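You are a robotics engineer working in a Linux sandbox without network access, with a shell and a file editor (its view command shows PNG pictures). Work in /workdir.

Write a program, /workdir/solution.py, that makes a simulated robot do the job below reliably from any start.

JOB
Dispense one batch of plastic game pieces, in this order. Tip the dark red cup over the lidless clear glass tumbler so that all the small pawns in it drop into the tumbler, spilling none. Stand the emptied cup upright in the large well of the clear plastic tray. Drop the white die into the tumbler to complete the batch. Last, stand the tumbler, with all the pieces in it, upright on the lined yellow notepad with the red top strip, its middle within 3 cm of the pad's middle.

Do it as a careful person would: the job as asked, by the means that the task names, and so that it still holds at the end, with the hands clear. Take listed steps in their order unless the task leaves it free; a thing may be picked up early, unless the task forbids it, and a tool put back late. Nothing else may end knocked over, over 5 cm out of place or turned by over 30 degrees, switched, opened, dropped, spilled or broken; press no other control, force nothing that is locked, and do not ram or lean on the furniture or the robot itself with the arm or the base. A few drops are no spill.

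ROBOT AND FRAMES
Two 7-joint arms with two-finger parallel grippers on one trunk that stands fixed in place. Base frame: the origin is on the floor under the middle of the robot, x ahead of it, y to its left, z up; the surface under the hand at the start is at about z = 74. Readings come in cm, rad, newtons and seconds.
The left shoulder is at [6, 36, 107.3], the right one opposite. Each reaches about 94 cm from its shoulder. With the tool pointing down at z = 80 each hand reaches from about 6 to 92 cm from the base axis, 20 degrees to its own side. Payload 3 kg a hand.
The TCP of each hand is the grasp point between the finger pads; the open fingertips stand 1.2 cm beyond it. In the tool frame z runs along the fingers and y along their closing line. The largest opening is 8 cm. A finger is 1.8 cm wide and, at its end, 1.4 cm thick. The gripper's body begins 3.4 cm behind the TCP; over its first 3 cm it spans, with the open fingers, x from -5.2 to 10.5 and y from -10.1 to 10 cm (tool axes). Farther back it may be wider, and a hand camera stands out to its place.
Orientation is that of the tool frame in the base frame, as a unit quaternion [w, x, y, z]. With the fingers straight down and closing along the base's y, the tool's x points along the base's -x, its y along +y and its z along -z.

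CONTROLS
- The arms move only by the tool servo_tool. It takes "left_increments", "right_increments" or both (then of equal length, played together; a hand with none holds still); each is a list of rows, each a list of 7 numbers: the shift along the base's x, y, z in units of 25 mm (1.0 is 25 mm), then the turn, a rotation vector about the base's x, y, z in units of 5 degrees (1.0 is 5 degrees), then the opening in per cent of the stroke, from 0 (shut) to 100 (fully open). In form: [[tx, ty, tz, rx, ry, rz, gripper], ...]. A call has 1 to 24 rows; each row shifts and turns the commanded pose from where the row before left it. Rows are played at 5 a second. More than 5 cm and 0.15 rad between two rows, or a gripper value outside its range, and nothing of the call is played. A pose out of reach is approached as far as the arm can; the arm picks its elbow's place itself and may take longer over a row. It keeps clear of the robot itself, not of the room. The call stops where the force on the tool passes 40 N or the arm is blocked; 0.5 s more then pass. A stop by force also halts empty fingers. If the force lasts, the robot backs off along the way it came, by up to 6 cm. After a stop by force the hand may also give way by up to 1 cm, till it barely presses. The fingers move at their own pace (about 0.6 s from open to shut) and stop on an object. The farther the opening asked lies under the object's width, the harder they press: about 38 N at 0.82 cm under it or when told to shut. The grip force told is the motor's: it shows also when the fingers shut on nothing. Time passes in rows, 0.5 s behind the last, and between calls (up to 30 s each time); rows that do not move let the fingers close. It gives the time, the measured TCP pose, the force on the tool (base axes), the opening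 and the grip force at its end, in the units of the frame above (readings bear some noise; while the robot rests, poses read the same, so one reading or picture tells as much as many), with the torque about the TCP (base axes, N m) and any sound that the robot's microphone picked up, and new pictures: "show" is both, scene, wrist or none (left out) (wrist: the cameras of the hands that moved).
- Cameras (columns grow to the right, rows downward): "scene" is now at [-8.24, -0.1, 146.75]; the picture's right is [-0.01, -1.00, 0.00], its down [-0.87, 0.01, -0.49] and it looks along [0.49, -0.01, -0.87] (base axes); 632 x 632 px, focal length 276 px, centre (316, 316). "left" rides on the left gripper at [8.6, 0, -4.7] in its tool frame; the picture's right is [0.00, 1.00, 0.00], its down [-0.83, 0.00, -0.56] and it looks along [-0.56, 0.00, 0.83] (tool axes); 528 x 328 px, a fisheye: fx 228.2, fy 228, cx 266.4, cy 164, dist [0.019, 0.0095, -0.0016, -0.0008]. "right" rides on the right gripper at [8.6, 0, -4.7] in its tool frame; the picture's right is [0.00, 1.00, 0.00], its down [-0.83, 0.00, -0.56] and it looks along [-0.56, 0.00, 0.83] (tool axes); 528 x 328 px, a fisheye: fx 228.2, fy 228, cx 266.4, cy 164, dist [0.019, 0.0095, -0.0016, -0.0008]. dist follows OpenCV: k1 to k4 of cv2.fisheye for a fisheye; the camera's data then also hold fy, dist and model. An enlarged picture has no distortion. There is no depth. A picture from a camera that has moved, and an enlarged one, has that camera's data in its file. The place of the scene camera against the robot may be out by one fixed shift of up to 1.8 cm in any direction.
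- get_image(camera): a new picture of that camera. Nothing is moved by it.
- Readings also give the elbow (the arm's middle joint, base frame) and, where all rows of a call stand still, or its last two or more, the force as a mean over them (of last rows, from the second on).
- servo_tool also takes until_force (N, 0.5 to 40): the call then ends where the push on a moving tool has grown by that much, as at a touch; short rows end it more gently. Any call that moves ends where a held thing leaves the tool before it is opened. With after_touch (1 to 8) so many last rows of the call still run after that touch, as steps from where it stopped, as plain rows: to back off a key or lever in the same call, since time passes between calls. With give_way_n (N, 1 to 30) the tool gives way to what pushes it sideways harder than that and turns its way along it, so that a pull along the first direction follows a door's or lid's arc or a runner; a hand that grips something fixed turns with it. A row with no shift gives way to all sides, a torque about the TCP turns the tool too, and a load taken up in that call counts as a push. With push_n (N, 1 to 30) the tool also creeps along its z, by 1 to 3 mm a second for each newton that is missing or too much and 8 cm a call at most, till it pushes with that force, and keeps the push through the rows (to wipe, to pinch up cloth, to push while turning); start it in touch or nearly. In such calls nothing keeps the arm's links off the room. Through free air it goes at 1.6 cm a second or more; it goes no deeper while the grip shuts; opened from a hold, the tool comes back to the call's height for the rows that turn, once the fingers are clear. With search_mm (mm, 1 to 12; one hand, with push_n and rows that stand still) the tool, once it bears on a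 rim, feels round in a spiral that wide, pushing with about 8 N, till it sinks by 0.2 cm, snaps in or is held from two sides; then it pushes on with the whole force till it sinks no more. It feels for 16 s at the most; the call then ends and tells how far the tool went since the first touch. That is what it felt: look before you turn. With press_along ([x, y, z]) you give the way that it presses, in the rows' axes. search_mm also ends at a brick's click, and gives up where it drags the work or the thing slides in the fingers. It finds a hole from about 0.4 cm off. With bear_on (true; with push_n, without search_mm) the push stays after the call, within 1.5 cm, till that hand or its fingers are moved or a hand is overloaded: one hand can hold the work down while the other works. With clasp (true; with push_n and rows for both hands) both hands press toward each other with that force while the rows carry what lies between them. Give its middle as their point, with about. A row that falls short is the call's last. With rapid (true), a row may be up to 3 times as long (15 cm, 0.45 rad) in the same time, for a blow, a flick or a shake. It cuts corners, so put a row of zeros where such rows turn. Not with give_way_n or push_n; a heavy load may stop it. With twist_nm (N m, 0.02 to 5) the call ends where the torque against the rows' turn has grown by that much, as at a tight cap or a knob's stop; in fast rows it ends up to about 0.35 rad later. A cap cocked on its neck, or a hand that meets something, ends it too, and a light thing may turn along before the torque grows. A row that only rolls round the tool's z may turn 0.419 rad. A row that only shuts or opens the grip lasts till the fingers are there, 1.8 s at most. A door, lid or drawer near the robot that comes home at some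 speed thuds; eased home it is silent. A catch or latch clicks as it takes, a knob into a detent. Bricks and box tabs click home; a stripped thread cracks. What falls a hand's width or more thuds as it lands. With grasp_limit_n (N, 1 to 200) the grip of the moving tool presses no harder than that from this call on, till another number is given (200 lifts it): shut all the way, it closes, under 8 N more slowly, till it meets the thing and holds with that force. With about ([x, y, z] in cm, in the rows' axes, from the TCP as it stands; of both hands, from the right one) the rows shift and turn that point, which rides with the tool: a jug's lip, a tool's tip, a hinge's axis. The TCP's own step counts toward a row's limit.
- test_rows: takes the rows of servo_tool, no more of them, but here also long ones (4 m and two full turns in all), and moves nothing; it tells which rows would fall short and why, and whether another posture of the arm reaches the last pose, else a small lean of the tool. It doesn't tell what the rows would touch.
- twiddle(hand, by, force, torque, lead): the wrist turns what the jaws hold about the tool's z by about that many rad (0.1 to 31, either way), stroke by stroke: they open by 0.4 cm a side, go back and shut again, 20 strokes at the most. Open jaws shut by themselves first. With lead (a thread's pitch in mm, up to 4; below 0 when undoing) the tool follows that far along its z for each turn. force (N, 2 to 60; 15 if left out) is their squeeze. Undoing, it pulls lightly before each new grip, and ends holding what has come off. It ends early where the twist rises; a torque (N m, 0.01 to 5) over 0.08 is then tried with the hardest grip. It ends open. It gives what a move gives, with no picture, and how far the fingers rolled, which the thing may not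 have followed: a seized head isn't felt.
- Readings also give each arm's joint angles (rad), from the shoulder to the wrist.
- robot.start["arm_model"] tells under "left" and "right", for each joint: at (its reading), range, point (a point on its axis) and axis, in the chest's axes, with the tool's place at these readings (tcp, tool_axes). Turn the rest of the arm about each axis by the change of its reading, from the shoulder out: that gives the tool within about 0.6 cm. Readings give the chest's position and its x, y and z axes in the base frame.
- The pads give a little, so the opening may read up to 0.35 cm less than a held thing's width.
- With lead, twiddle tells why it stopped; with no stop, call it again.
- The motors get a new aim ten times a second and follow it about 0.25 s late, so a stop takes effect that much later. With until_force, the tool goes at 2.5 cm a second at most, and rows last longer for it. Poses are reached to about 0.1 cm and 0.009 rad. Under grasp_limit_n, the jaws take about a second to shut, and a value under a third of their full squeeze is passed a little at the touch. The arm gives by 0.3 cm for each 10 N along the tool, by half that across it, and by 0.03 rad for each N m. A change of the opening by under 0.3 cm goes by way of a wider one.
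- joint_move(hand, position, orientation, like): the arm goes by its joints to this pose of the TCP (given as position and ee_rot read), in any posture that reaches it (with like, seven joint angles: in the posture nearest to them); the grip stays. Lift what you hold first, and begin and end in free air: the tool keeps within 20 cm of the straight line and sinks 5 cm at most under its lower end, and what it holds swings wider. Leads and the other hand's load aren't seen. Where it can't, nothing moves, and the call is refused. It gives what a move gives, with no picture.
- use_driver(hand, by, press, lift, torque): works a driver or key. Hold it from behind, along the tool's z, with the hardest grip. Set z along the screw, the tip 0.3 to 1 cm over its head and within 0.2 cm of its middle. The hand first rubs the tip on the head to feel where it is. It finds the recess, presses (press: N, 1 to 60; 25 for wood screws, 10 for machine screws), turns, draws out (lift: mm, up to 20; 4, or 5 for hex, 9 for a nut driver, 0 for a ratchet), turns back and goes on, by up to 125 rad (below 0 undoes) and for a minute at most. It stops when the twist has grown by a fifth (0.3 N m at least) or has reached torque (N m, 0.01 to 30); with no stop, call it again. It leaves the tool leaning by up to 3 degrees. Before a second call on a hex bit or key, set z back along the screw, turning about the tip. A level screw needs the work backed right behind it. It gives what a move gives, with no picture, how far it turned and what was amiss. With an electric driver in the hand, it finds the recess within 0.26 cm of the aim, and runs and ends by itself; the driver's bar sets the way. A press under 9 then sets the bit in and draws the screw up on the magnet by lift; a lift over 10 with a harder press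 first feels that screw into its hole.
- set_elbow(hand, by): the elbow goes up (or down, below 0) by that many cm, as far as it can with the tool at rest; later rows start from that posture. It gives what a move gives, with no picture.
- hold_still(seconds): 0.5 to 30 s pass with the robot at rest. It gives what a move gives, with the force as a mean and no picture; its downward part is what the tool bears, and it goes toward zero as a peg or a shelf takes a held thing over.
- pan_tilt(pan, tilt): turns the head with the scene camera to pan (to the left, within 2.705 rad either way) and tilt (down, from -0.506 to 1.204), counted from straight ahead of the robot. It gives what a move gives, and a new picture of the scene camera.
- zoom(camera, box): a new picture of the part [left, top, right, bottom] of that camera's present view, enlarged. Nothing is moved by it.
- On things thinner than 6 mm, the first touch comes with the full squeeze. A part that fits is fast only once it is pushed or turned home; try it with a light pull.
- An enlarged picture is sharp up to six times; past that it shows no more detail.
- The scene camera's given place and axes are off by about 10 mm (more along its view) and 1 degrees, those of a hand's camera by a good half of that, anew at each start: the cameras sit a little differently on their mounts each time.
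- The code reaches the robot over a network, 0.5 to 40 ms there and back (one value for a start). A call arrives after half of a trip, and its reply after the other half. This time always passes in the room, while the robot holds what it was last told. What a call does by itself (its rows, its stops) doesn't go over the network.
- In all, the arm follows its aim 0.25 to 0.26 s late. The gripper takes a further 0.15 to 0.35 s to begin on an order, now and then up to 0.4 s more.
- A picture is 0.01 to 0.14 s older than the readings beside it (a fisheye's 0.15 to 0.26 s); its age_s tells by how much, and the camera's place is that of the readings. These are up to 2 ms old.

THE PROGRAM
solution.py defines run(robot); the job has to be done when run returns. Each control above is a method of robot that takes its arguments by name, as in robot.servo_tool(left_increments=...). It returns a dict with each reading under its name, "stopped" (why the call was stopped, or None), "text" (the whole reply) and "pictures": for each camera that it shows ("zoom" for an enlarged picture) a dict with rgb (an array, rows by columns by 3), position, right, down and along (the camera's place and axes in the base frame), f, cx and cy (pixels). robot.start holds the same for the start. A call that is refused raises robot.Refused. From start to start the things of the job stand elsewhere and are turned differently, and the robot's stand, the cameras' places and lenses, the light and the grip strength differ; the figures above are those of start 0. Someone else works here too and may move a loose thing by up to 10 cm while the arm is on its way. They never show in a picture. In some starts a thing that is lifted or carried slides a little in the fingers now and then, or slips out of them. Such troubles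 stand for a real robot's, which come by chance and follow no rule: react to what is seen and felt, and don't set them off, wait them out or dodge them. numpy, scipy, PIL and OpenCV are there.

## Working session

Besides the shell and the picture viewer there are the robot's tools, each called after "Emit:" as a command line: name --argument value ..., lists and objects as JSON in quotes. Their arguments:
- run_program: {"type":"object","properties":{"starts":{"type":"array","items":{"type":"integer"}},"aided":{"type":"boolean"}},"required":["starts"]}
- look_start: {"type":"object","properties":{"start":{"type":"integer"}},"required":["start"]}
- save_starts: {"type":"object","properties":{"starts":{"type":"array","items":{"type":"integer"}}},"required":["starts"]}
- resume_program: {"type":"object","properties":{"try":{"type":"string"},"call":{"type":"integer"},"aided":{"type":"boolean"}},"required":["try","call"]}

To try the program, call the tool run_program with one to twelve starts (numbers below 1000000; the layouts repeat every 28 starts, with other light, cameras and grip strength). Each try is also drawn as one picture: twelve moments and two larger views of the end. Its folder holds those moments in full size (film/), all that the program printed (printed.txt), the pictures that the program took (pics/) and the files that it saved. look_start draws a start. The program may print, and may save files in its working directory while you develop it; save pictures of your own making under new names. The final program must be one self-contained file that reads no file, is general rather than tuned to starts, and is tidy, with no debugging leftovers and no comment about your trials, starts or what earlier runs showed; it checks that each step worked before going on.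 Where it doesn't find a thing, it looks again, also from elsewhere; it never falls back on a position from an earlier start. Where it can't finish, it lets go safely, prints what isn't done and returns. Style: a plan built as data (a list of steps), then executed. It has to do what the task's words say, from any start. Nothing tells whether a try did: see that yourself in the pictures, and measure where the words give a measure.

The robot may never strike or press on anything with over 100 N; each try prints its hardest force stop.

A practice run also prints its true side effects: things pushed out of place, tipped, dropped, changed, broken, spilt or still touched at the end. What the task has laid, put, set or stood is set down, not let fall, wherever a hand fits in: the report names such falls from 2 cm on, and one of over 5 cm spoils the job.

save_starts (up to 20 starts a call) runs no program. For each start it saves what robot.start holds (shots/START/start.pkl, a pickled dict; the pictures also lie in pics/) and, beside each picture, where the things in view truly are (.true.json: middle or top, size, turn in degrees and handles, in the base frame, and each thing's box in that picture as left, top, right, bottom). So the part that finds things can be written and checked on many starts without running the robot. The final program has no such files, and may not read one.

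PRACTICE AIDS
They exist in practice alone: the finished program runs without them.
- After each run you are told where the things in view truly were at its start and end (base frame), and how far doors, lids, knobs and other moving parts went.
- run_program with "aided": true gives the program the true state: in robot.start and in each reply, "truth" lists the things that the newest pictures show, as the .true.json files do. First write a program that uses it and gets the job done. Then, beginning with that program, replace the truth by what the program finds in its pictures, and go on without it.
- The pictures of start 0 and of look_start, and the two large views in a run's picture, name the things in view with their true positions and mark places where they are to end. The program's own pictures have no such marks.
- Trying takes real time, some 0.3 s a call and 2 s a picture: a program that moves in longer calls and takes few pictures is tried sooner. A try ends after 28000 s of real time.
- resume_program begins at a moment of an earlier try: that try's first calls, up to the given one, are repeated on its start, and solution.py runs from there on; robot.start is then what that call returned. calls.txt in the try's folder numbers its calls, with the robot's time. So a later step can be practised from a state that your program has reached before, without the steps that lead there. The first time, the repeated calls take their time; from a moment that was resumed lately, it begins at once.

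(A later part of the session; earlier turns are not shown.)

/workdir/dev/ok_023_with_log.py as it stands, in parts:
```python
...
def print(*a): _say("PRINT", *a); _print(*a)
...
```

Emit:
run_program --starts '[2800,14057,28002,56703,84004,112285,140006,196567,280008,420849,560010,840291]'

```text
start 2800: the program ran to its end; ended at 264 s after 184 calls; force stops 0; side effects: none; picture: runs/024_start2800/film.png
truly, at the start (base frame, cm): dice cup middle [42.0, -17.0, 77.8], turned -90.0 degrees; tumbler middle [33.8, 0.5, 78.6], turned 138.0 degrees; green pawn middle [40.9, -16.7, 74.9], turned -18.0 degrees; yellow pawn middle [42.1, -16.0, 74.9], turned -95.0 degrees; red pawn middle [43.1, -16.8, 74.9], turned 1.0 degrees; large tray well top [74.0, -3.1, 74.3], turned -85.0 degrees; die middle [41.7, -48.1, 74.6], turned -2.0 degrees; notepad middle [45.5, 37.5, 74.4], turned 9.0 degrees; game box lid middle [69.9, -28.4, 77.7], turned to -0.0 degrees (shut 0.0, open 150.0)
truly, at the end (base frame, cm): dice cup middle [74.1, -2.9, 78.2], turned 133.0 degrees; tumbler middle [45.7, 37.9, 79.4], turned 139.0 degrees; green pawn middle [46.4, 35.4, 76.5], turned -75.0 degrees; yellow pawn middle [43.8, 36.3, 76.5], turned 29.0 degrees; red pawn middle [45.9, 38.2, 76.5], turned 123.0 degrees; large tray well top [74.0, -3.1, 74.3], turned -85.0 degrees; die middle [47.0, 37.6, 76.6], turned 45.0 degrees; notepad middle [45.5, 37.5, 74.4], turned 9.0 degrees; sponge middle [62.0, 45.0, 75.6]; game box lid middle [69.9, -28.4, 77.7], turned to -0.0 degrees (shut 0.0, open 150.0)
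truly, parts that move: game box lid turns from 0 (shut) to 150 (open) degrees: -0 at the start, -0 to -0 on the way, -0 at the end; dial turns from 0 (shut) to 355 (open) degrees: 0 at the start, 0 to 0 on the way, 0 at the end
The batch is dispensed.

start 14057: the program ran to its end; ended at 254 s after 184 calls; force stops 0; side effects: none; picture: runs/024_start14057/film.png
truly, at the start (base frame, cm): dice cup middle [42.0, -17.0, 77.8], turned -90.0 degrees; tumbler middle [45.3, 5.7, 78.6], turned 163.0 degrees; green pawn middle [40.9, -16.7, 74.9], turned -18.0 degrees; yellow pawn middle [42.1, -16.0, 74.9], turned -95.0 degrees; red pawn middle [43.1, -16.8, 74.9], turned 1.0 degrees; large tray well top [74.0, -3.1, 74.3], turned -85.0 degrees; die middle [39.2, -43.0, 74.6], turned -1.0 degrees; notepad middle [42.9, 23.2, 74.4], turned 157.0 degrees; game box lid middle [69.9, -28.4, 77.7], turned to -0.0 degrees (shut 0.0, open 150.0); game box middle [70.5, -28.5, 75.8], turned -97.0 degrees
truly, at the end (base frame, cm): dice cup middle [74.1, -3.0, 78.2], turned 133.0 degrees; tumbler middle [43.1, 23.8, 79.4], turned 163.0 degrees; green pawn middle [44.0, 21.4, 77.3], turned 139.0 degrees; yellow pawn middle [43.6, 22.4, 76.5], turned -86.0 degrees; red pawn middle [44.3, 25.1, 77.3], turned -59.0 degrees; large tray well top [74.0, -3.1, 74.3], turned -85.0 degrees; die middle [41.9, 23.3, 76.6], turned 27.0 degrees; notepad middle [42.9, 23.2, 74.4], turned 157.0 degrees; sponge middle [62.0, 45.0, 75.6]; game box lid middle [69.9, -28.4, 77.7], turned to -0.0 degrees (shut 0.0, open 150.0)
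truly, parts that move: game box lid turns from 0 (shut) to 150 (open) degrees: -0 at the start, -0 to -0 on the way, -0 at the end; dial turns from 0 (shut) to 355 (open) degrees: 0 at the start, 0 to 0 on the way, 0 at the end
The batch is dispensed.

start 28002: the program ran to its end; ended at 261 s after 184 calls; force stops 0; side effects: none; picture: runs/024_start28002/film.png
truly, at the start (base frame, cm): dice cup middle [52.0, -22.0, 77.8], turned -90.0 degrees; tumbler middle [48.2, -5.0, 78.6], turned 24.0 degrees; green pawn middle [50.9, -21.7, 74.9], turned -18.0 degrees; yellow pawn middle [52.1, -21.0, 74.9], turned -95.0 degrees; red pawn middle [53.1, -21.8, 74.9], turned 1.0 degrees; large tray well top [84.0, -8.1, 74.3], turned -85.0 degrees; die middle [60.3, -39.4, 74.6], turned -42.0 degrees; notepad middle [42.5, 32.7, 74.4], turned -2.0 degrees; sponge middle [72.0, 40.0, 75.6]; jar lid middle [96.0, 13.0, 84.4], turned -90.0 degrees
truly, at the end (base frame, cm): dice cup middle [84.1, -8.0, 78.2], turned 138.0 degrees; tumbler middle [42.6, 32.9, 79.4], turned 22.0 degrees; green pawn middle [43.4, 34.3, 76.5], turned -87.0 degrees; yellow pawn middle [40.1, 32.9, 76.5], turned 9.0 degrees; red pawn middle [41.9, 33.3, 76.5], turned 0.0 degrees; large tray well top [84.0, -8.1, 74.3], turned -85.0 degrees; die middle [42.9, 32.1, 76.6], turned -17.0 degrees; notepad middle [42.5, 32.7, 74.4], turned -2.0 degrees; sponge middle [72.0, 40.0, 75.6]
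truly, parts that move: game box lid turns from 0 (shut) to 150 (open) degrees: -0 at the start, -0 to -0 on the way, -0 at the end; dial turns from 0 (shut) to 355 (open) degrees: 0 at the start, 0 to 0 on the way, 0 at the end
The batch is dispensed.

start 56703: the program ran to its end; ended at 263 s after 190 calls; force stops 0; side effects: none; picture: runs/024_start56703/film.png
truly, at the start (base frame, cm): dice cup middle [47.0, -17.0, 77.8], turned -90.0 degrees; tumbler middle [43.9, -2.0, 78.6], turned 166.0 degrees; green pawn middle [45.9, -16.7, 74.9], turned -18.0 degrees; yellow pawn middle [47.1, -16.0, 74.9], turned -95.0 degrees; large tray well top [79.0, -3.1, 74.3], turned -85.0 degrees; die middle [43.8, -39.7, 74.6], turned -133.0 degrees; notepad middle [50.4, 35.2, 74.4], turned 24.0 degrees
truly, at the end (base frame, cm): dice cup middle [79.1, -3.0, 78.2], turned 135.0 degrees; tumbler middle [50.7, 35.6, 79.4], turned 169.0 degrees; green pawn middle [51.7, 35.5, 76.5], turned 62.0 degrees; yellow pawn middle [50.0, 37.1, 76.5], turned -37.0 degrees; red pawn middle [48.5, 34.7, 76.5], turned -23.0 degrees; large tray well top [79.0, -3.1, 74.3], turned -85.0 degrees; die middle [51.8, 34.2, 76.6], turned 56.0 degrees; notepad middle [50.4, 35.2, 74.4], turned 24.0 degrees; sponge middle [67.0, 45.0, 75.6]
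truly, parts that move: game box lid turns from 0 (shut) to 150 (open) degrees: -0 at the start, -0 to -0 on the way, -0 at the end; dial turns from 0 (shut) to 355 (open) degrees: 0 at the start, 0 to 0 on the way, 0 at the end
The batch is dispensed.

start 84004: the program ran to its end; ended at 257 s after 184 calls; force stops 0; side effects: none; picture: runs/024_start84004/film.png
truly, at the start (base frame, cm): dice cup middle [47.0, -17.0, 77.8], turned -90.0 degrees; tumbler middle [48.8, 2.4, 78.6], turned 60.0 degrees; green pawn middle [45.9, -16.7, 74.9], turned -18.0 degrees; yellow pawn middle [47.1, -16.0, 74.9], turned -95.0 degrees; red pawn middle [48.1, -16.8, 74.9], turned 1.0 degrees; large tray well top [79.0, -3.1, 74.3], turned -85.0 degrees; die middle [46.6, -35.8, 74.6], turned 140.0 degrees; notepad middle [44.5, 24.4, 74.4], turned 58.0 degrees; game box lid middle [74.9, -28.4, 77.7], turned to -0.0 degrees (shut 0.0, open 150.0); game box middle [75.5, -28.5, 75.8], turned -97.0 degrees; jar lid middle [91.0, 18.0, 84.4], turned -90.0 degrees
truly, at the end (base frame, cm): dice cup middle [79.1, -2.9, 78.2], turned 134.0 degrees; tumbler middle [44.7, 24.6, 79.4], turned 62.0 degrees; green pawn middle [45.0, 22.2, 76.5], turned -98.0 degrees; yellow pawn middle [45.2, 23.2, 76.5], turned 72.0 degrees; red pawn middle [43.6, 25.6, 76.5], turned -140.0 degrees; large tray well top [79.0, -3.1, 74.3], turned -85.0 degrees; die middle [42.8, 24.4, 76.6], turned 46.0 degrees; notepad middle [44.5, 24.4, 74.4], turned 58.0 degrees; sponge middle [67.0, 45.0, 75.6]
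truly, parts that move: game box lid turns from 0 (shut) to 150 (open) degrees: -0 at the start, -0 to -0 on the way, -0 at the end; dial turns from 0 (shut) to 355 (open) degrees: 0 at the start, 0 to 0 on the way, 0 at the end
The batch is dispensed.

start 112285: the program ran to its end; ended at 262 s after 187 calls; force stops 0; side effects: none; picture: runs/024_start112285/film.png
truly, at the start (base frame, cm): dice cup middle [42.0, -12.0, 77.8], turned -90.0 degrees; tumbler middle [40.5, 13.1, 78.6], turned -39.0 degrees; green pawn middle [40.9, -11.7, 74.9], turned -18.0 degrees; yellow pawn middle [42.1, -11.0, 74.9], turned -95.0 degrees; large tray well top [74.0, 1.9, 74.3], turned -85.0 degrees; die middle [32.1, -37.7, 74.6], turned -178.0 degrees; notepad middle [47.5, 37.9, 74.4], turned 31.0 degrees; game box lid middle [69.9, -23.4, 77.7], turned to -0.0 degrees (shut 0.0, open 150.0); game box middle [70.5, -23.5, 75.8], turned -97.0 degrees; jar lid middle [86.0, 23.0, 84.4], turned -90.0 degrees; sponge middle [62.0, 50.0, 75.6]
truly, at the end (base frame, cm): dice cup middle [73.9, 2.0, 78.2], turned 135.0 degrees; tumbler middle [47.4, 38.3, 79.4], turned -41.0 degrees; green pawn middle [49.4, 37.3, 76.5], turned -69.0 degrees; yellow pawn middle [45.4, 37.2, 76.5], turned 18.0 degrees; red pawn middle [48.4, 39.6, 76.5], turned -43.0 degrees; large tray well top [74.0, 1.9, 74.3], turned -85.0 degrees; die middle [48.2, 38.0, 76.6], turned -174.0 degrees; notepad middle [47.5, 37.9, 74.4], turned 31.0 degrees; sponge middle [62.0, 50.0, 75.6]
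truly, parts that move: game box lid turns from 0 (shut) to 150 (open) degrees: -0 at the start, -0 to -0 on the way, -0 at the end; dial turns from 0 (shut) to 355 (open) degrees: 0 at the start, 0 to 0 on the way, 0 at the end
The batch is dispensed.

start 140006: the program ran to its end; ended at 263 s after 187 calls; force stops 0; side effects: none; picture: runs/024_start140006/film.png
truly, at the start (base frame, cm): dice cup middle [47.0, -12.0, 77.8], turned -90.0 degrees; tumbler middle [40.1, -1.2, 78.6], turned -170.0 degrees; green pawn middle [45.9, -11.7, 74.9], turned -18.0 degrees; yellow pawn middle [47.1, -11.0, 74.9], turned -95.0 degrees; large tray well top [79.0, 1.9, 74.3], turned -85.0 degrees; die middle [56.2, -29.0, 74.6], turned -108.0 degrees; notepad middle [37.1, 37.5, 74.4], turned -174.0 degrees; jar lid middle [91.0, 23.0, 84.4], turned -90.0 degrees
truly, at the end (base frame, cm): dice cup middle [79.1, 1.9, 78.2], turned 132.0 degrees; tumbler middle [37.1, 37.8, 79.4], turned -171.0 degrees; green pawn middle [34.7, 38.5, 76.5], turned -6.0 degrees; yellow pawn middle [36.2, 36.0, 76.5], turned -160.0 degrees; red pawn middle [34.9, 36.4, 77.3], turned -117.0 degrees; large tray well top [79.0, 1.9, 74.3], turned -85.0 degrees; die middle [37.4, 37.2, 76.6], turned -78.0 degrees; notepad middle [37.1, 37.5, 74.4], turned -174.0 degrees; sponge middle [67.0, 50.0, 75.6]
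truly, parts that move: game box lid turns from 0 (shut) to 150 (open) degrees: -0 at the start, -0 to -0 on the way, -0 at the end; dial turns from 0 (shut) to 355 (open) degrees: 0 at the start, 0 to 0 on the way, 0 at the end
The batch is dispensed.

start 196567: the program ran to its end; ended at 262 s after 187 calls; force stops 0; side effects: none; picture: runs/024_start196567/film.png
truly, at the start (base frame, cm): dice cup middle [47.0, -12.0, 77.8], turned -90.0 degrees; tumbler middle [39.6, 12.0, 78.6], turned -152.0 degrees; green pawn middle [45.9, -11.7, 74.9], turned -18.0 degrees; yellow pawn middle [47.1, -11.0, 74.9], turned -95.0 degrees; red pawn middle [48.1, -11.8, 74.9], turned 1.0 degrees; large tray well top [79.0, 1.9, 74.3], turned -85.0 degrees; die middle [39.0, -40.8, 74.6], turned -40.0 degrees; notepad middle [54.2, 29.5, 74.4], turned -177.0 degrees; game box lid middle [74.9, -23.4, 77.7], turned to -0.0 degrees (shut 0.0, open 150.0)
truly, at the end (base frame, cm): dice cup middle [78.9, 2.2, 78.2], turned 132.0 degrees; tumbler middle [54.1, 29.6, 79.4], turned -154.0 degrees; green pawn middle [55.2, 29.8, 77.3], turned 21.0 degrees; yellow pawn middle [54.8, 31.8, 76.5], turned -127.0 degrees; red pawn middle [52.0, 28.6, 76.5], turned 7.0 degrees; large tray well top [79.0, 1.9, 74.3], turned -85.0 degrees; die middle [53.5, 31.3, 76.6], turned 151.0 degrees; notepad middle [54.2, 29.5, 74.4], turned -177.0 degrees; sponge middle [67.0, 50.0, 75.6]
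truly, parts that move: game box lid turns from 0 (shut) to 150 (open) degrees: -0 at the start, -0 to -0 on the way, -0 at the end; dial turns from 0 (shut) to 355 (open) degrees: 0 at the start, 0 to 0 on the way, 0 at the end
The batch is dispensed.

start 280008: the program ran to its end; ended at 253 s after 185 calls; force stops 0; side effects: none; picture: runs/024_start280008/film.png
truly, at the start (base frame, cm): dice cup middle [37.0, -12.0, 77.8], turned -90.0 degrees; tumbler middle [32.5, 3.7, 78.6], turned 71.0 degrees; green pawn middle [35.9, -11.7, 74.9], turned -18.0 degrees; yellow pawn middle [37.1, -11.0, 74.9], turned -95.0 degrees; red pawn middle [38.1, -11.8, 74.9], turned 1.0 degrees; large tray well top [69.0, 1.9, 74.3], turned -85.0 degrees; die middle [30.2, -6.4, 74.6], turned -73.0 degrees; notepad middle [41.7, 22.9, 74.4], turned -67.0 degrees; game box lid middle [64.9, -23.4, 77.7], turned to -0.0 degrees (shut 0.0, open 150.0)
truly, at the end (base frame, cm): dice cup middle [68.7, 1.9, 78.2], turned 128.0 degrees; tumbler middle [42.0, 23.2, 79.4], turned 72.0 degrees; green pawn middle [40.6, 23.8, 76.5], turned 179.0 degrees; yellow pawn middle [42.2, 20.9, 76.5], turned 99.0 degrees; red pawn middle [39.5, 23.2, 76.5], turned 179.0 degrees; large tray well top [69.0, 1.9, 74.3], turned -85.0 degrees; die middle [42.0, 24.0, 76.6], turned 95.0 degrees; notepad middle [41.7, 22.9, 74.4], turned -67.0 degrees; sponge middle [57.0, 50.0, 75.6]; game box lid middle [64.9, -23.4, 77.7], turned to -0.0 degrees (shut 0.0, open 150.0); jar lid middle [81.0, 23.0, 84.4], turned -90.0 degrees
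truly, parts that move: game box lid turns from 0 (shut) to 150 (open) degrees: -0 at the start, -0 to -0 on the way, -0 at the end; dial turns from 0 (shut) to 355 (open) degrees: 0 at the start, 0 to 0 on the way, 0 at the end
The batch is dispensed.

start 420849: the program ran to its end; ended at 257 s after 183 calls; force stops 0; side effects: none; picture: runs/024_start420849/film.png
truly, at the start (base frame, cm): dice cup middle [42.0, -12.0, 77.8], turned -90.0 degrees; tumbler middle [33.4, 14.2, 78.6], turned 13.0 degrees; green pawn middle [40.9, -11.7, 74.9], turned -18.0 degrees; yellow pawn middle [42.1, -11.0, 74.9], turned -95.0 degrees; red pawn middle [43.1, -11.8, 74.9], turned 1.0 degrees; large tray well top [74.0, 1.9, 74.3], turned -85.0 degrees; die middle [44.6, -25.8, 74.6], turned -99.0 degrees; notepad middle [44.1, 32.2, 74.4], turned 139.0 degrees; game box lid middle [69.9, -23.4, 77.7], turned to -0.0 degrees (shut 0.0, open 150.0); jar lid middle [86.0, 23.0, 84.4], turned -90.0 degrees
truly, at the end (base frame, cm): dice cup middle [74.0, 2.1, 78.2], turned 130.0 degrees; tumbler middle [44.3, 32.6, 79.4], turned 13.0 degrees; green pawn middle [43.0, 30.7, 76.5], turned 72.0 degrees; yellow pawn middle [44.9, 34.3, 76.5], turned -126.0 degrees; red pawn middle [42.1, 33.6, 76.5], turned -18.0 degrees; large tray well top [74.0, 1.9, 74.3], turned -85.0 degrees; die middle [44.5, 32.6, 76.6], turned -19.0 degrees; notepad middle [44.1, 32.2, 74.4], turned 139.0 degrees; sponge middle [62.0, 50.0, 75.6]
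truly, parts that move: game box lid turns from 0 (shut) to 150 (open) degrees: -0 at the start, -0 to -0 on the way, -0 at the end; dial turns from 0 (shut) to 355 (open) degrees: 0 at the start, 0 to 0 on the way, 0 at the end
The batch is dispensed.

start 560010: the program ran to its end; ended at 262 s after 183 calls; force stops 0; side effects: none; picture: runs/024_start560010/film.png
truly, at the start (base frame, cm): dice cup middle [42.0, -7.0, 77.8], turned -90.0 degrees; tumbler middle [32.3, 4.3, 78.6], turned 81.0 degrees; green pawn middle [40.9, -6.7, 74.9], turned -18.0 degrees; yellow pawn middle [42.1, -6.0, 74.9], turned -95.0 degrees; large tray well top [74.0, 6.9, 74.3], turned -85.0 degrees; die middle [50.0, -1.3, 74.6], turned -98.0 degrees; notepad middle [35.3, 26.5, 74.4], turned 45.0 degrees; game box lid middle [69.9, -18.4, 77.7], turned to -0.0 degrees (shut 0.0, open 150.0); game box middle [70.5, -18.5, 75.8], turned -97.0 degrees
truly, at the end (base frame, cm): dice cup middle [75.7, 7.6, 78.2], turned 127.0 degrees; tumbler middle [35.5, 26.6, 79.4], turned 82.0 degrees; green pawn middle [35.7, 26.8, 76.5], turned 44.0 degrees; yellow pawn middle [36.0, 28.3, 76.5], turned -144.0 degrees; red pawn middle [37.5, 26.7, 76.5], turned -34.0 degrees; large tray well top [74.0, 6.9, 74.3], turned -85.0 degrees; die middle [33.8, 27.2, 76.6], turned 104.0 degrees; notepad middle [35.3, 26.5, 74.4], turned 45.0 degrees; sponge middle [62.0, 55.0, 75.6]
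truly, parts that move: game box lid turns from 0 (shut) to 150 (open) degrees: -0 at the start, -0 to -0 on the way, -0 at the end; dial turns from 0 (shut) to 355 (open) degrees: 0 at the start, 0 to 0 on the way, 0 at the end
The batch is dispensed.

start 840291: the program ran to its end; ended at 257 s after 185 calls; force stops 0; side effects: none; picture: runs/024_start840291/film.png
truly, at the start (base frame, cm): dice cup middle [47.0, -7.0, 77.8], turned -90.0 degrees; tumbler middle [37.2, -9.9, 78.6], turned 152.0 degrees; large tray well top [79.0, 6.9, 74.3], turned -85.0 degrees; die middle [44.9, -19.9, 74.6], turned 61.0 degrees; notepad middle [46.2, 25.2, 74.4], turned -72.0 degrees; jar lid middle [91.0, 28.0, 84.4], turned -90.0 degrees; clear game tray middle [74.0, 6.5, 75.3], turned -85.0 degrees
truly, at the end (base frame, cm): dice cup middle [79.1, 7.1, 78.2], turned 110.0 degrees; tumbler middle [46.5, 25.6, 79.4], turned 153.0 degrees; green pawn middle [48.5, 26.5, 76.5], turned 46.0 degrees; yellow pawn middle [45.7, 28.0, 76.5], turned -86.0 degrees; red pawn middle [47.1, 25.3, 76.5], turned 29.0 degrees; large tray well top [79.0, 6.9, 74.3], turned -85.0 degrees; die middle [45.4, 26.7, 76.6], turned 9.0 degrees; notepad middle [46.2, 25.2, 74.4], turned -72.0 degrees; sponge middle [67.0, 55.0, 75.6]
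truly, parts that move: game box lid turns from 0 (shut) to 150 (open) degrees: -0 at the start, -0 to -0 on the way, -0 at the end; dial turns from 0 (shut) to 355 (open) degrees: 0 at the start, 0 to 0 on the way, 0 at the end
The batch is dispensed.
```

View /workdir/runs/024_start560010/film.png

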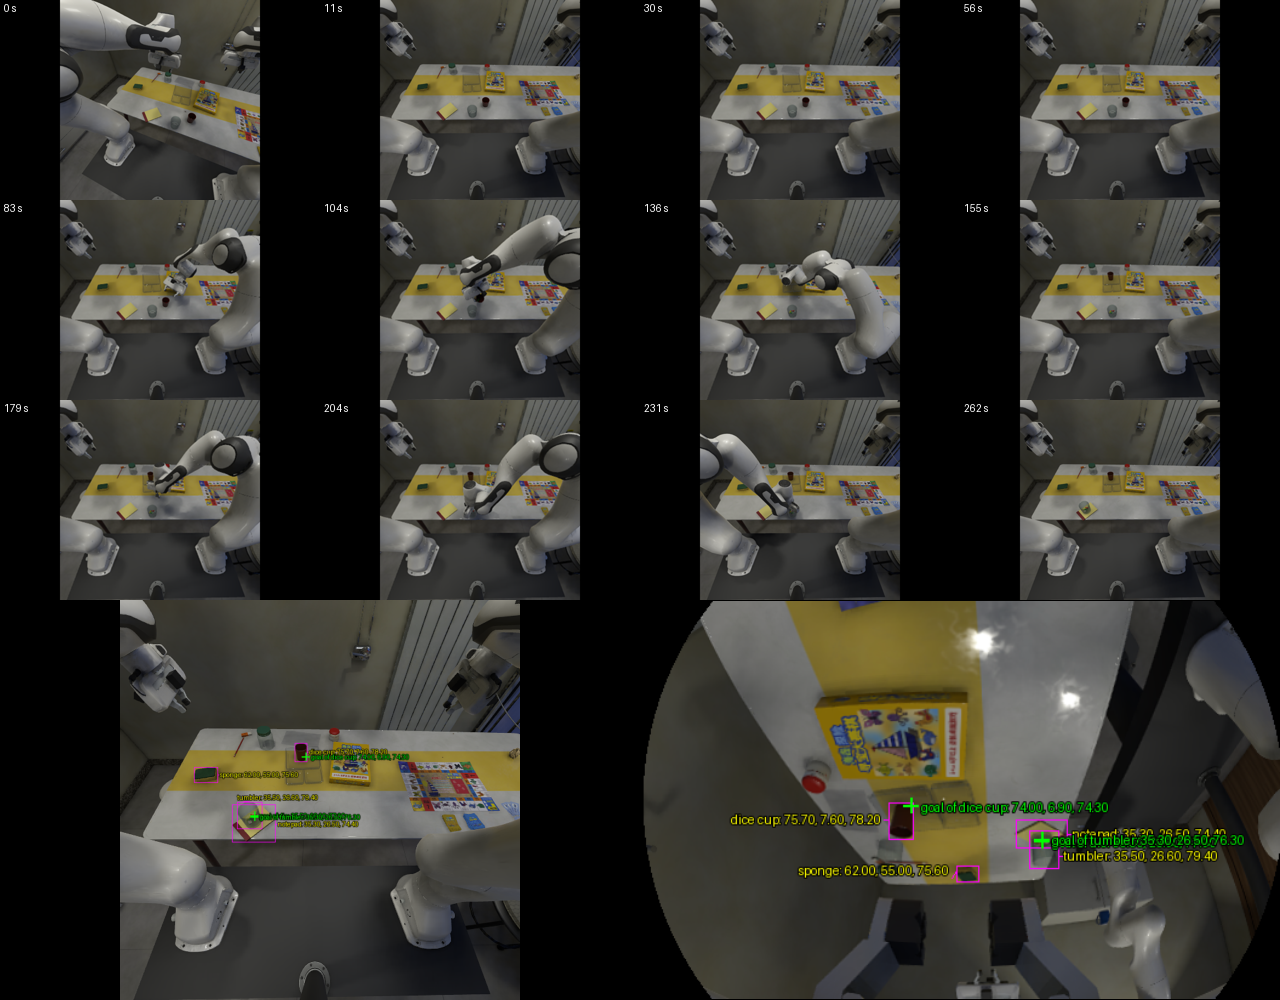

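```bash
cd /workdir; md5sum solution.py; cp solution.py dev/final_024.py; python -c "
import random; random.seed(5)
print([28*random.randrange(200,35000)+k for k in range(12,28)])"
```

```text
63136fc96e58efd170afb89698726473  solution.py
[474332, 663501, 978222, 58815, 860036, 462605, 100762, 293431, 213352, 687841, 866342, 458075, 704308, 192721, 463146, 29679]
```

Emit:
run_program --starts '[474332,663501,978222,58815,860036,462605,100762,293431]'

```text
start 474332: the program ran to its end; ended at 253 s after 184 calls; force stops 0; side effects: none; picture: runs/025_start474332/film.png
truly, at the start (base frame, cm): dice cup middle [37.0, -12.0, 77.8], turned -90.0 degrees; tumbler middle [29.3, 2.3, 78.6], turned -72.0 degrees; green pawn middle [35.9, -11.7, 74.9], turned -18.0 degrees; yellow pawn middle [37.1, -11.0, 74.9], turned -95.0 degrees; large tray well top [69.0, 1.9, 74.3], turned -85.0 degrees; die middle [25.9, -11.0, 74.6], turned -141.0 degrees; notepad middle [43.0, 22.5, 74.4], turned 15.0 degrees; jar lid middle [81.0, 23.0, 84.4], turned -90.0 degrees; game box lid middle [64.9, -23.4, 77.7], turned to -0.0 degrees (shut 0.0, open 150.0); game box middle [65.5, -23.5, 75.8], turned -97.0 degrees; token jar middle [81.0, 23.0, 79.4], turned -90.0 degrees
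truly, at the end (base frame, cm): dice cup middle [70.3, 0.7, 78.2], turned 80.0 degrees; tumbler middle [43.3, 23.0, 79.4], turned -74.0 degrees; green pawn middle [44.5, 23.6, 76.5], turned 158.0 degrees; yellow pawn middle [40.8, 22.9, 76.5], turned -169.0 degrees; red pawn middle [45.6, 22.0, 77.3], turned -109.0 degrees; large tray well top [69.0, 1.9, 74.3], turned -85.0 degrees; die middle [43.2, 24.8, 76.6], turned -63.0 degrees; notepad middle [43.0, 22.5, 74.4], turned 15.0 degrees; sponge middle [57.0, 50.0, 75.6]; game box lid middle [64.9, -23.4, 77.7], turned to -0.0 degrees (shut 0.0, open 150.0); jar lid middle [81.0, 23.0, 84.4], turned -90.0 degrees
truly, parts that move: game box lid turns from 0 (shut) to 150 (open) degrees: -0 at the start, -0 to -0 on the way, -0 at the end; dial turns from 0 (shut) to 355 (open) degrees: 0 at the start, 0 to 0 on the way, 0 at the end
The batch is dispensed.

start 663501: the program ran to its end; ended at 257 s after 183 calls; force stops 0; side effects: none; picture: runs/025_start663501/film.png
truly, at the start (base frame, cm): dice cup middle [47.0, -7.0, 77.8], turned -90.0 degrees; tumbler middle [44.1, 11.3, 78.6], turned 111.0 degrees; green pawn middle [45.9, -6.7, 74.9], turned -18.0 degrees; yellow pawn middle [47.1, -6.0, 74.9], turned -95.0 degrees; red pawn middle [48.1, -6.8, 74.9], turned 1.0 degrees; large tray well top [79.0, 6.9, 74.3], turned -85.0 degrees; die middle [53.4, -34.7, 74.6], turned -61.0 degrees; notepad middle [57.8, 33.4, 74.4], turned 134.0 degrees; game box lid middle [74.9, -18.4, 77.7], turned to -0.0 degrees (shut 0.0, open 150.0)
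truly, at the end (base frame, cm): dice cup middle [79.0, 7.0, 78.2], turned 130.0 degrees; tumbler middle [58.0, 34.0, 79.4], turned 111.0 degrees; green pawn middle [56.3, 32.7, 77.3], turned 81.0 degrees; yellow pawn middle [59.4, 32.0, 76.5], turned -155.0 degrees; red pawn middle [57.2, 34.3, 77.3], turned -152.0 degrees; large tray well top [79.0, 6.9, 74.3], turned -85.0 degrees; die middle [58.8, 33.2, 76.6], turned -21.0 degrees; notepad middle [57.8, 33.4, 74.4], turned 134.0 degrees; sponge middle [67.0, 55.0, 75.6]
truly, parts that move: game box lid turns from 0 (shut) to 150 (open) degrees: -0 at the start, -0 to -0 on the way, -0 at the end; dial turns from 0 (shut) to 355 (open) degrees: 0 at the start, 0 to 0 on the way, 0 at the end
The batch is dispensed.

start 978222: the program ran to its end; ended at 254 s after 182 calls; force stops 0; side effects: none; picture: runs/025_start978222/film.png
truly, at the start (base frame, cm): dice cup middle [42.0, -17.0, 77.8], turned -90.0 degrees; tumbler middle [33.3, 5.5, 78.6], turned -73.0 degrees; green pawn middle [40.9, -16.7, 74.9], turned -18.0 degrees; yellow pawn middle [42.1, -16.0, 74.9], turned -95.0 degrees; red pawn middle [43.1, -16.8, 74.9], turned 1.0 degrees; large tray well top [74.0, -3.1, 74.3], turned -85.0 degrees; die middle [30.4, -20.6, 74.6], turned -138.0 degrees; notepad middle [48.7, 22.5, 74.4], turned -120.0 degrees; jar lid middle [86.0, 18.0, 84.4], turned -90.0 degrees; token jar middle [86.0, 18.0, 79.4], turned -90.0 degrees
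truly, at the end (base frame, cm): dice cup middle [73.8, -2.9, 78.2], turned 133.0 degrees; tumbler middle [48.8, 22.9, 79.4], turned -75.0 degrees; green pawn middle [47.0, 23.0, 76.5], turned 14.0 degrees; yellow pawn middle [50.2, 23.9, 76.5], turned -141.0 degrees; red pawn middle [47.6, 24.6, 77.3], turned -160.0 degrees; large tray well top [74.0, -3.1, 74.3], turned -85.0 degrees; die middle [49.2, 23.2, 76.6], turned -164.0 degrees; notepad middle [48.7, 22.5, 74.4], turned -120.0 degrees; sponge middle [62.0, 45.0, 75.6]; game box lid middle [69.9, -28.4, 77.7], turned to -0.0 degrees (shut 0.0, open 150.0)
truly, parts that move: game box lid turns from 0 (shut) to 150 (open) degrees: -0 at the start, -0 to -0 on the way, -0 at the end; dial turns from 0 (shut) to 355 (open) degrees: 0 at the start, 0 to 0 on the way, 0 at the end
The batch is dispensed.

start 58815: the program ran to its end; ended at 254 s after 184 calls; force stops 0; side effects: none; picture: runs/025_start58815/film.png
truly, at the start (base frame, cm): dice cup middle [42.0, -12.0, 77.8], turned -90.0 degrees; tumbler middle [35.9, -1.0, 78.6], turned -168.0 degrees; green pawn middle [40.9, -11.7, 74.9], turned -18.0 degrees; yellow pawn middle [42.1, -11.0, 74.9], turned -95.0 degrees; large tray well top [74.0, 1.9, 74.3], turned -85.0 degrees; die middle [51.9, -42.4, 74.6], turned -153.0 degrees; notepad middle [42.1, 25.6, 74.4], turned -151.0 degrees; jar lid middle [86.0, 23.0, 84.4], turned -90.0 degrees; game box lid middle [69.9, -23.4, 77.7], turned to -0.0 degrees (shut 0.0, open 150.0); clear game tray middle [69.0, 1.5, 75.3], turned -85.0 degrees; game box middle [70.5, -23.5, 75.8], turned -97.0 degrees; token jar middle [86.0, 23.0, 79.4], turned -90.0 degrees
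truly, at the end (base frame, cm): dice cup middle [74.1, 2.1, 78.2], turned 127.0 degrees; tumbler middle [42.2, 25.9, 79.4], turned -169.0 degrees; green pawn middle [39.9, 26.0, 76.5], turned 161.0 degrees; yellow pawn middle [42.2, 23.4, 76.5], turned 178.0 degrees; red pawn middle [43.4, 25.0, 76.5], turned 30.0 degrees; large tray well top [74.0, 1.9, 74.3], turned -85.0 degrees; die middle [42.0, 24.6, 76.6], turned -72.0 degrees; notepad middle [42.1, 25.6, 74.4], turned -151.0 degrees; sponge middle [62.0, 50.0, 75.6]
truly, parts that move: game box lid turns from 0 (shut) to 150 (open) degrees: -0 at the start, -0 to -0 on the way, -0 at the end; dial turns from 0 (shut) to 355 (open) degrees: 0 at the start, 0 to 0 on the way, 0 at the end
The batch is dispensed.

start 860036: the program ran to its end; ended at 245 s after 178 calls; force stops 0; side effects: none; picture: runs/025_start860036/film.png
truly, at the start (base frame, cm): dice cup middle [47.0, -12.0, 77.8], turned -90.0 degrees; tumbler middle [50.1, 1.4, 78.6], turned 63.0 degrees; green pawn middle [45.9, -11.7, 74.9], turned -18.0 degrees; yellow pawn middle [47.1, -11.0, 74.9], turned -95.0 degrees; red pawn middle [48.1, -11.8, 74.9], turned 1.0 degrees; large tray well top [79.0, 1.9, 74.3], turned -85.0 degrees; die middle [38.6, -0.1, 74.6], turned -42.0 degrees; notepad middle [43.0, 21.0, 74.4], turned -5.0 degrees; jar lid middle [91.0, 23.0, 84.4], turned -90.0 degrees; game box lid middle [74.9, -23.4, 77.7], turned to -0.0 degrees (shut 0.0, open 150.0)
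truly, at the end (base frame, cm): dice cup middle [79.0, 2.1, 78.2], turned 132.0 degrees; tumbler middle [43.0, 21.3, 79.4], turned 64.0 degrees; green pawn middle [44.4, 21.6, 76.5], turned 35.0 degrees; yellow pawn middle [42.9, 23.2, 76.5], turned -72.0 degrees; red pawn middle [42.0, 19.9, 76.5], turned 98.0 degrees; large tray well top [79.0, 1.9, 74.3], turned -85.0 degrees; die middle [42.6, 21.7, 76.6], turned 109.0 degrees; notepad middle [43.0, 21.0, 74.4], turned -5.0 degrees; sponge middle [67.0, 50.0, 75.6]
truly, parts that move: game box lid turns from 0 (shut) to 150 (open) degrees: -0 at the start, -0 to -0 on the way, -0 at the end; dial turns from 0 (shut) to 355 (open) degrees: 0 at the start, 0 to 0 on the way, 0 at the end
The batch is dispensed.

start 462605: the program ran to its end; ended at 254 s after 184 calls; force stops 0; side effects: none; picture: runs/025_start462605/film.png
truly, at the start (base frame, cm): dice cup middle [42.0, -7.0, 77.8], turned -90.0 degrees; tumbler middle [32.0, -5.0, 78.6], turned 143.0 degrees; green pawn middle [40.9, -6.7, 74.9], turned -18.0 degrees; yellow pawn middle [42.1, -6.0, 74.9], turned -95.0 degrees; large tray well top [74.0, 6.9, 74.3], turned -85.0 degrees; die middle [32.0, -14.4, 74.6], turned 5.0 degrees; notepad middle [47.1, 8.4, 74.4], turned -7.0 degrees; game box lid middle [69.9, -18.4, 77.7], turned to -0.0 degrees (shut 0.0, open 150.0); game box middle [70.5, -18.5, 75.8], turned -97.0 degrees
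truly, at the end (base frame, cm): dice cup middle [75.5, 7.6, 78.2], turned 127.0 degrees; tumbler middle [47.3, 8.7, 79.4], turned 145.0 degrees; green pawn middle [47.5, 6.9, 76.5], turned 20.0 degrees; yellow pawn middle [44.9, 8.5, 76.5], turned 21.0 degrees; red pawn middle [48.7, 9.5, 77.3], turned -68.0 degrees; large tray well top [74.0, 6.9, 74.3], turned -85.0 degrees; die middle [47.0, 10.5, 76.6], turned -131.0 degrees; notepad middle [47.1, 8.4, 74.4], turned -7.0 degrees; sponge middle [62.0, 55.0, 75.6]
truly, parts that move: game box lid turns from 0 (shut) to 150 (open) degrees: -0 at the start, -0 to -0 on the way, -0 at the end; dial turns from 0 (shut) to 355 (open) degrees: 0 at the start, 0 to 0 on the way, 0 at the end
The batch is dispensed.

start 100762: the program ran to its end; ended at 246 s after 189 calls; force stops 0; side effects: none; picture: runs/025_start100762/film.png
truly, at the start (base frame, cm): dice cup middle [47.0, -17.0, 77.8], turned -90.0 degrees; tumbler middle [52.6, -4.3, 78.6], turned -135.0 degrees; yellow pawn middle [47.1, -16.0, 74.9], turned -95.0 degrees; large tray well top [79.0, -3.1, 74.3], turned -85.0 degrees; die middle [47.3, -44.7, 74.6], turned 91.0 degrees; notepad middle [48.8, 11.6, 74.4], turned 51.0 degrees
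truly, at the end (base frame, cm): dice cup middle [79.1, -2.8, 78.2], turned 136.0 degrees; tumbler middle [49.1, 11.8, 79.4], turned -133.0 degrees; green pawn middle [49.8, 12.8, 76.5], turned -99.0 degrees; yellow pawn middle [48.2, 10.1, 76.5], turned -105.0 degrees; red pawn middle [48.8, 13.7, 76.5], turned -101.0 degrees; large tray well top [79.0, -3.1, 74.3], turned -85.0 degrees; die middle [48.1, 12.1, 76.6], turned -124.0 degrees; notepad middle [48.8, 11.6, 74.4], turned 51.0 degrees; sponge middle [67.0, 45.0, 75.6]
truly, parts that move: game box lid turns from 0 (shut) to 150 (open) degrees: -0 at the start, -0 to -0 on the way, -0 at the end; dial turns from 0 (shut) to 355 (open) degrees: 0 at the start, 0 to 0 on the way, 0 at the end
The batch is dispensed.

start 293431: the program ran to its end; ended at 263 s after 191 calls; force stops 0; side effects: none; picture: runs/025_start293431/film.png
truly, at the start (base frame, cm): dice cup middle [42.0, -12.0, 77.8], turned -90.0 degrees; tumbler middle [45.3, 13.5, 78.6], turned -44.0 degrees; green pawn middle [40.9, -11.7, 74.9], turned -18.0 degrees; yellow pawn middle [42.1, -11.0, 74.9], turned -95.0 degrees; red pawn middle [43.1, -11.8, 74.9], turned 1.0 degrees; large tray well top [74.0, 1.9, 74.3], turned -85.0 degrees; die middle [34.8, -37.4, 74.6], turned -107.0 degrees; notepad middle [45.0, 45.0, 74.4], turned -65.0 degrees; jar lid middle [86.0, 23.0, 84.4], turned -90.0 degrees; sponge middle [62.0, 50.0, 75.6]; game box lid middle [69.9, -23.4, 77.7], turned to -0.0 degrees (shut 0.0, open 150.0); token jar middle [86.0, 23.0, 79.4], turned -90.0 degrees; game box middle [70.5, -23.5, 75.8], turned -97.0 degrees
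truly, at the end (base frame, cm): dice cup middle [75.5, 2.8, 78.2], turned 135.0 degrees; tumbler middle [44.9, 45.4, 79.4], turned -46.0 degrees; green pawn middle [44.5, 46.5, 76.5], turned -42.0 degrees; yellow pawn middle [46.4, 45.9, 76.5], turned 16.0 degrees; red pawn middle [43.0, 45.3, 76.5], turned -160.0 degrees; large tray well top [74.0, 1.9, 74.3], turned -85.0 degrees; die middle [45.1, 45.4, 76.6], turned -31.0 degrees; notepad middle [45.0, 45.0, 74.4], turned -65.0 degrees; sponge middle [62.0, 50.0, 75.6]
truly, parts that move: game box lid turns from 0 (shut) to 150 (open) degrees: -0 at the start, -0 to -0 on the way, -0 at the end; dial turns from 0 (shut) to 355 (open) degrees: 0 at the start, 0 to 0 on the way, 0 at the end
The batch is dispensed.
```

```bash
cd /workdir && md5sum solution.py dev/final_024.py && wc -l solution.py && grep -nE "open\(|pickle|truth|imwrite|\.save\(" solution.py; python3 -c "
for s in [213352, 687841, 866342, 458075, 704308, 192721, 463146, 29679]: print(s, s%28)"
```

```text
63136fc96e58efd170afb89698726473  solution.py
63136fc96e58efd170afb89698726473  dev/final_024.py
1155 solution.py
213352 20
687841 21
866342 22
458075 23
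704308 24
192721 25
463146 26
29679 27
```

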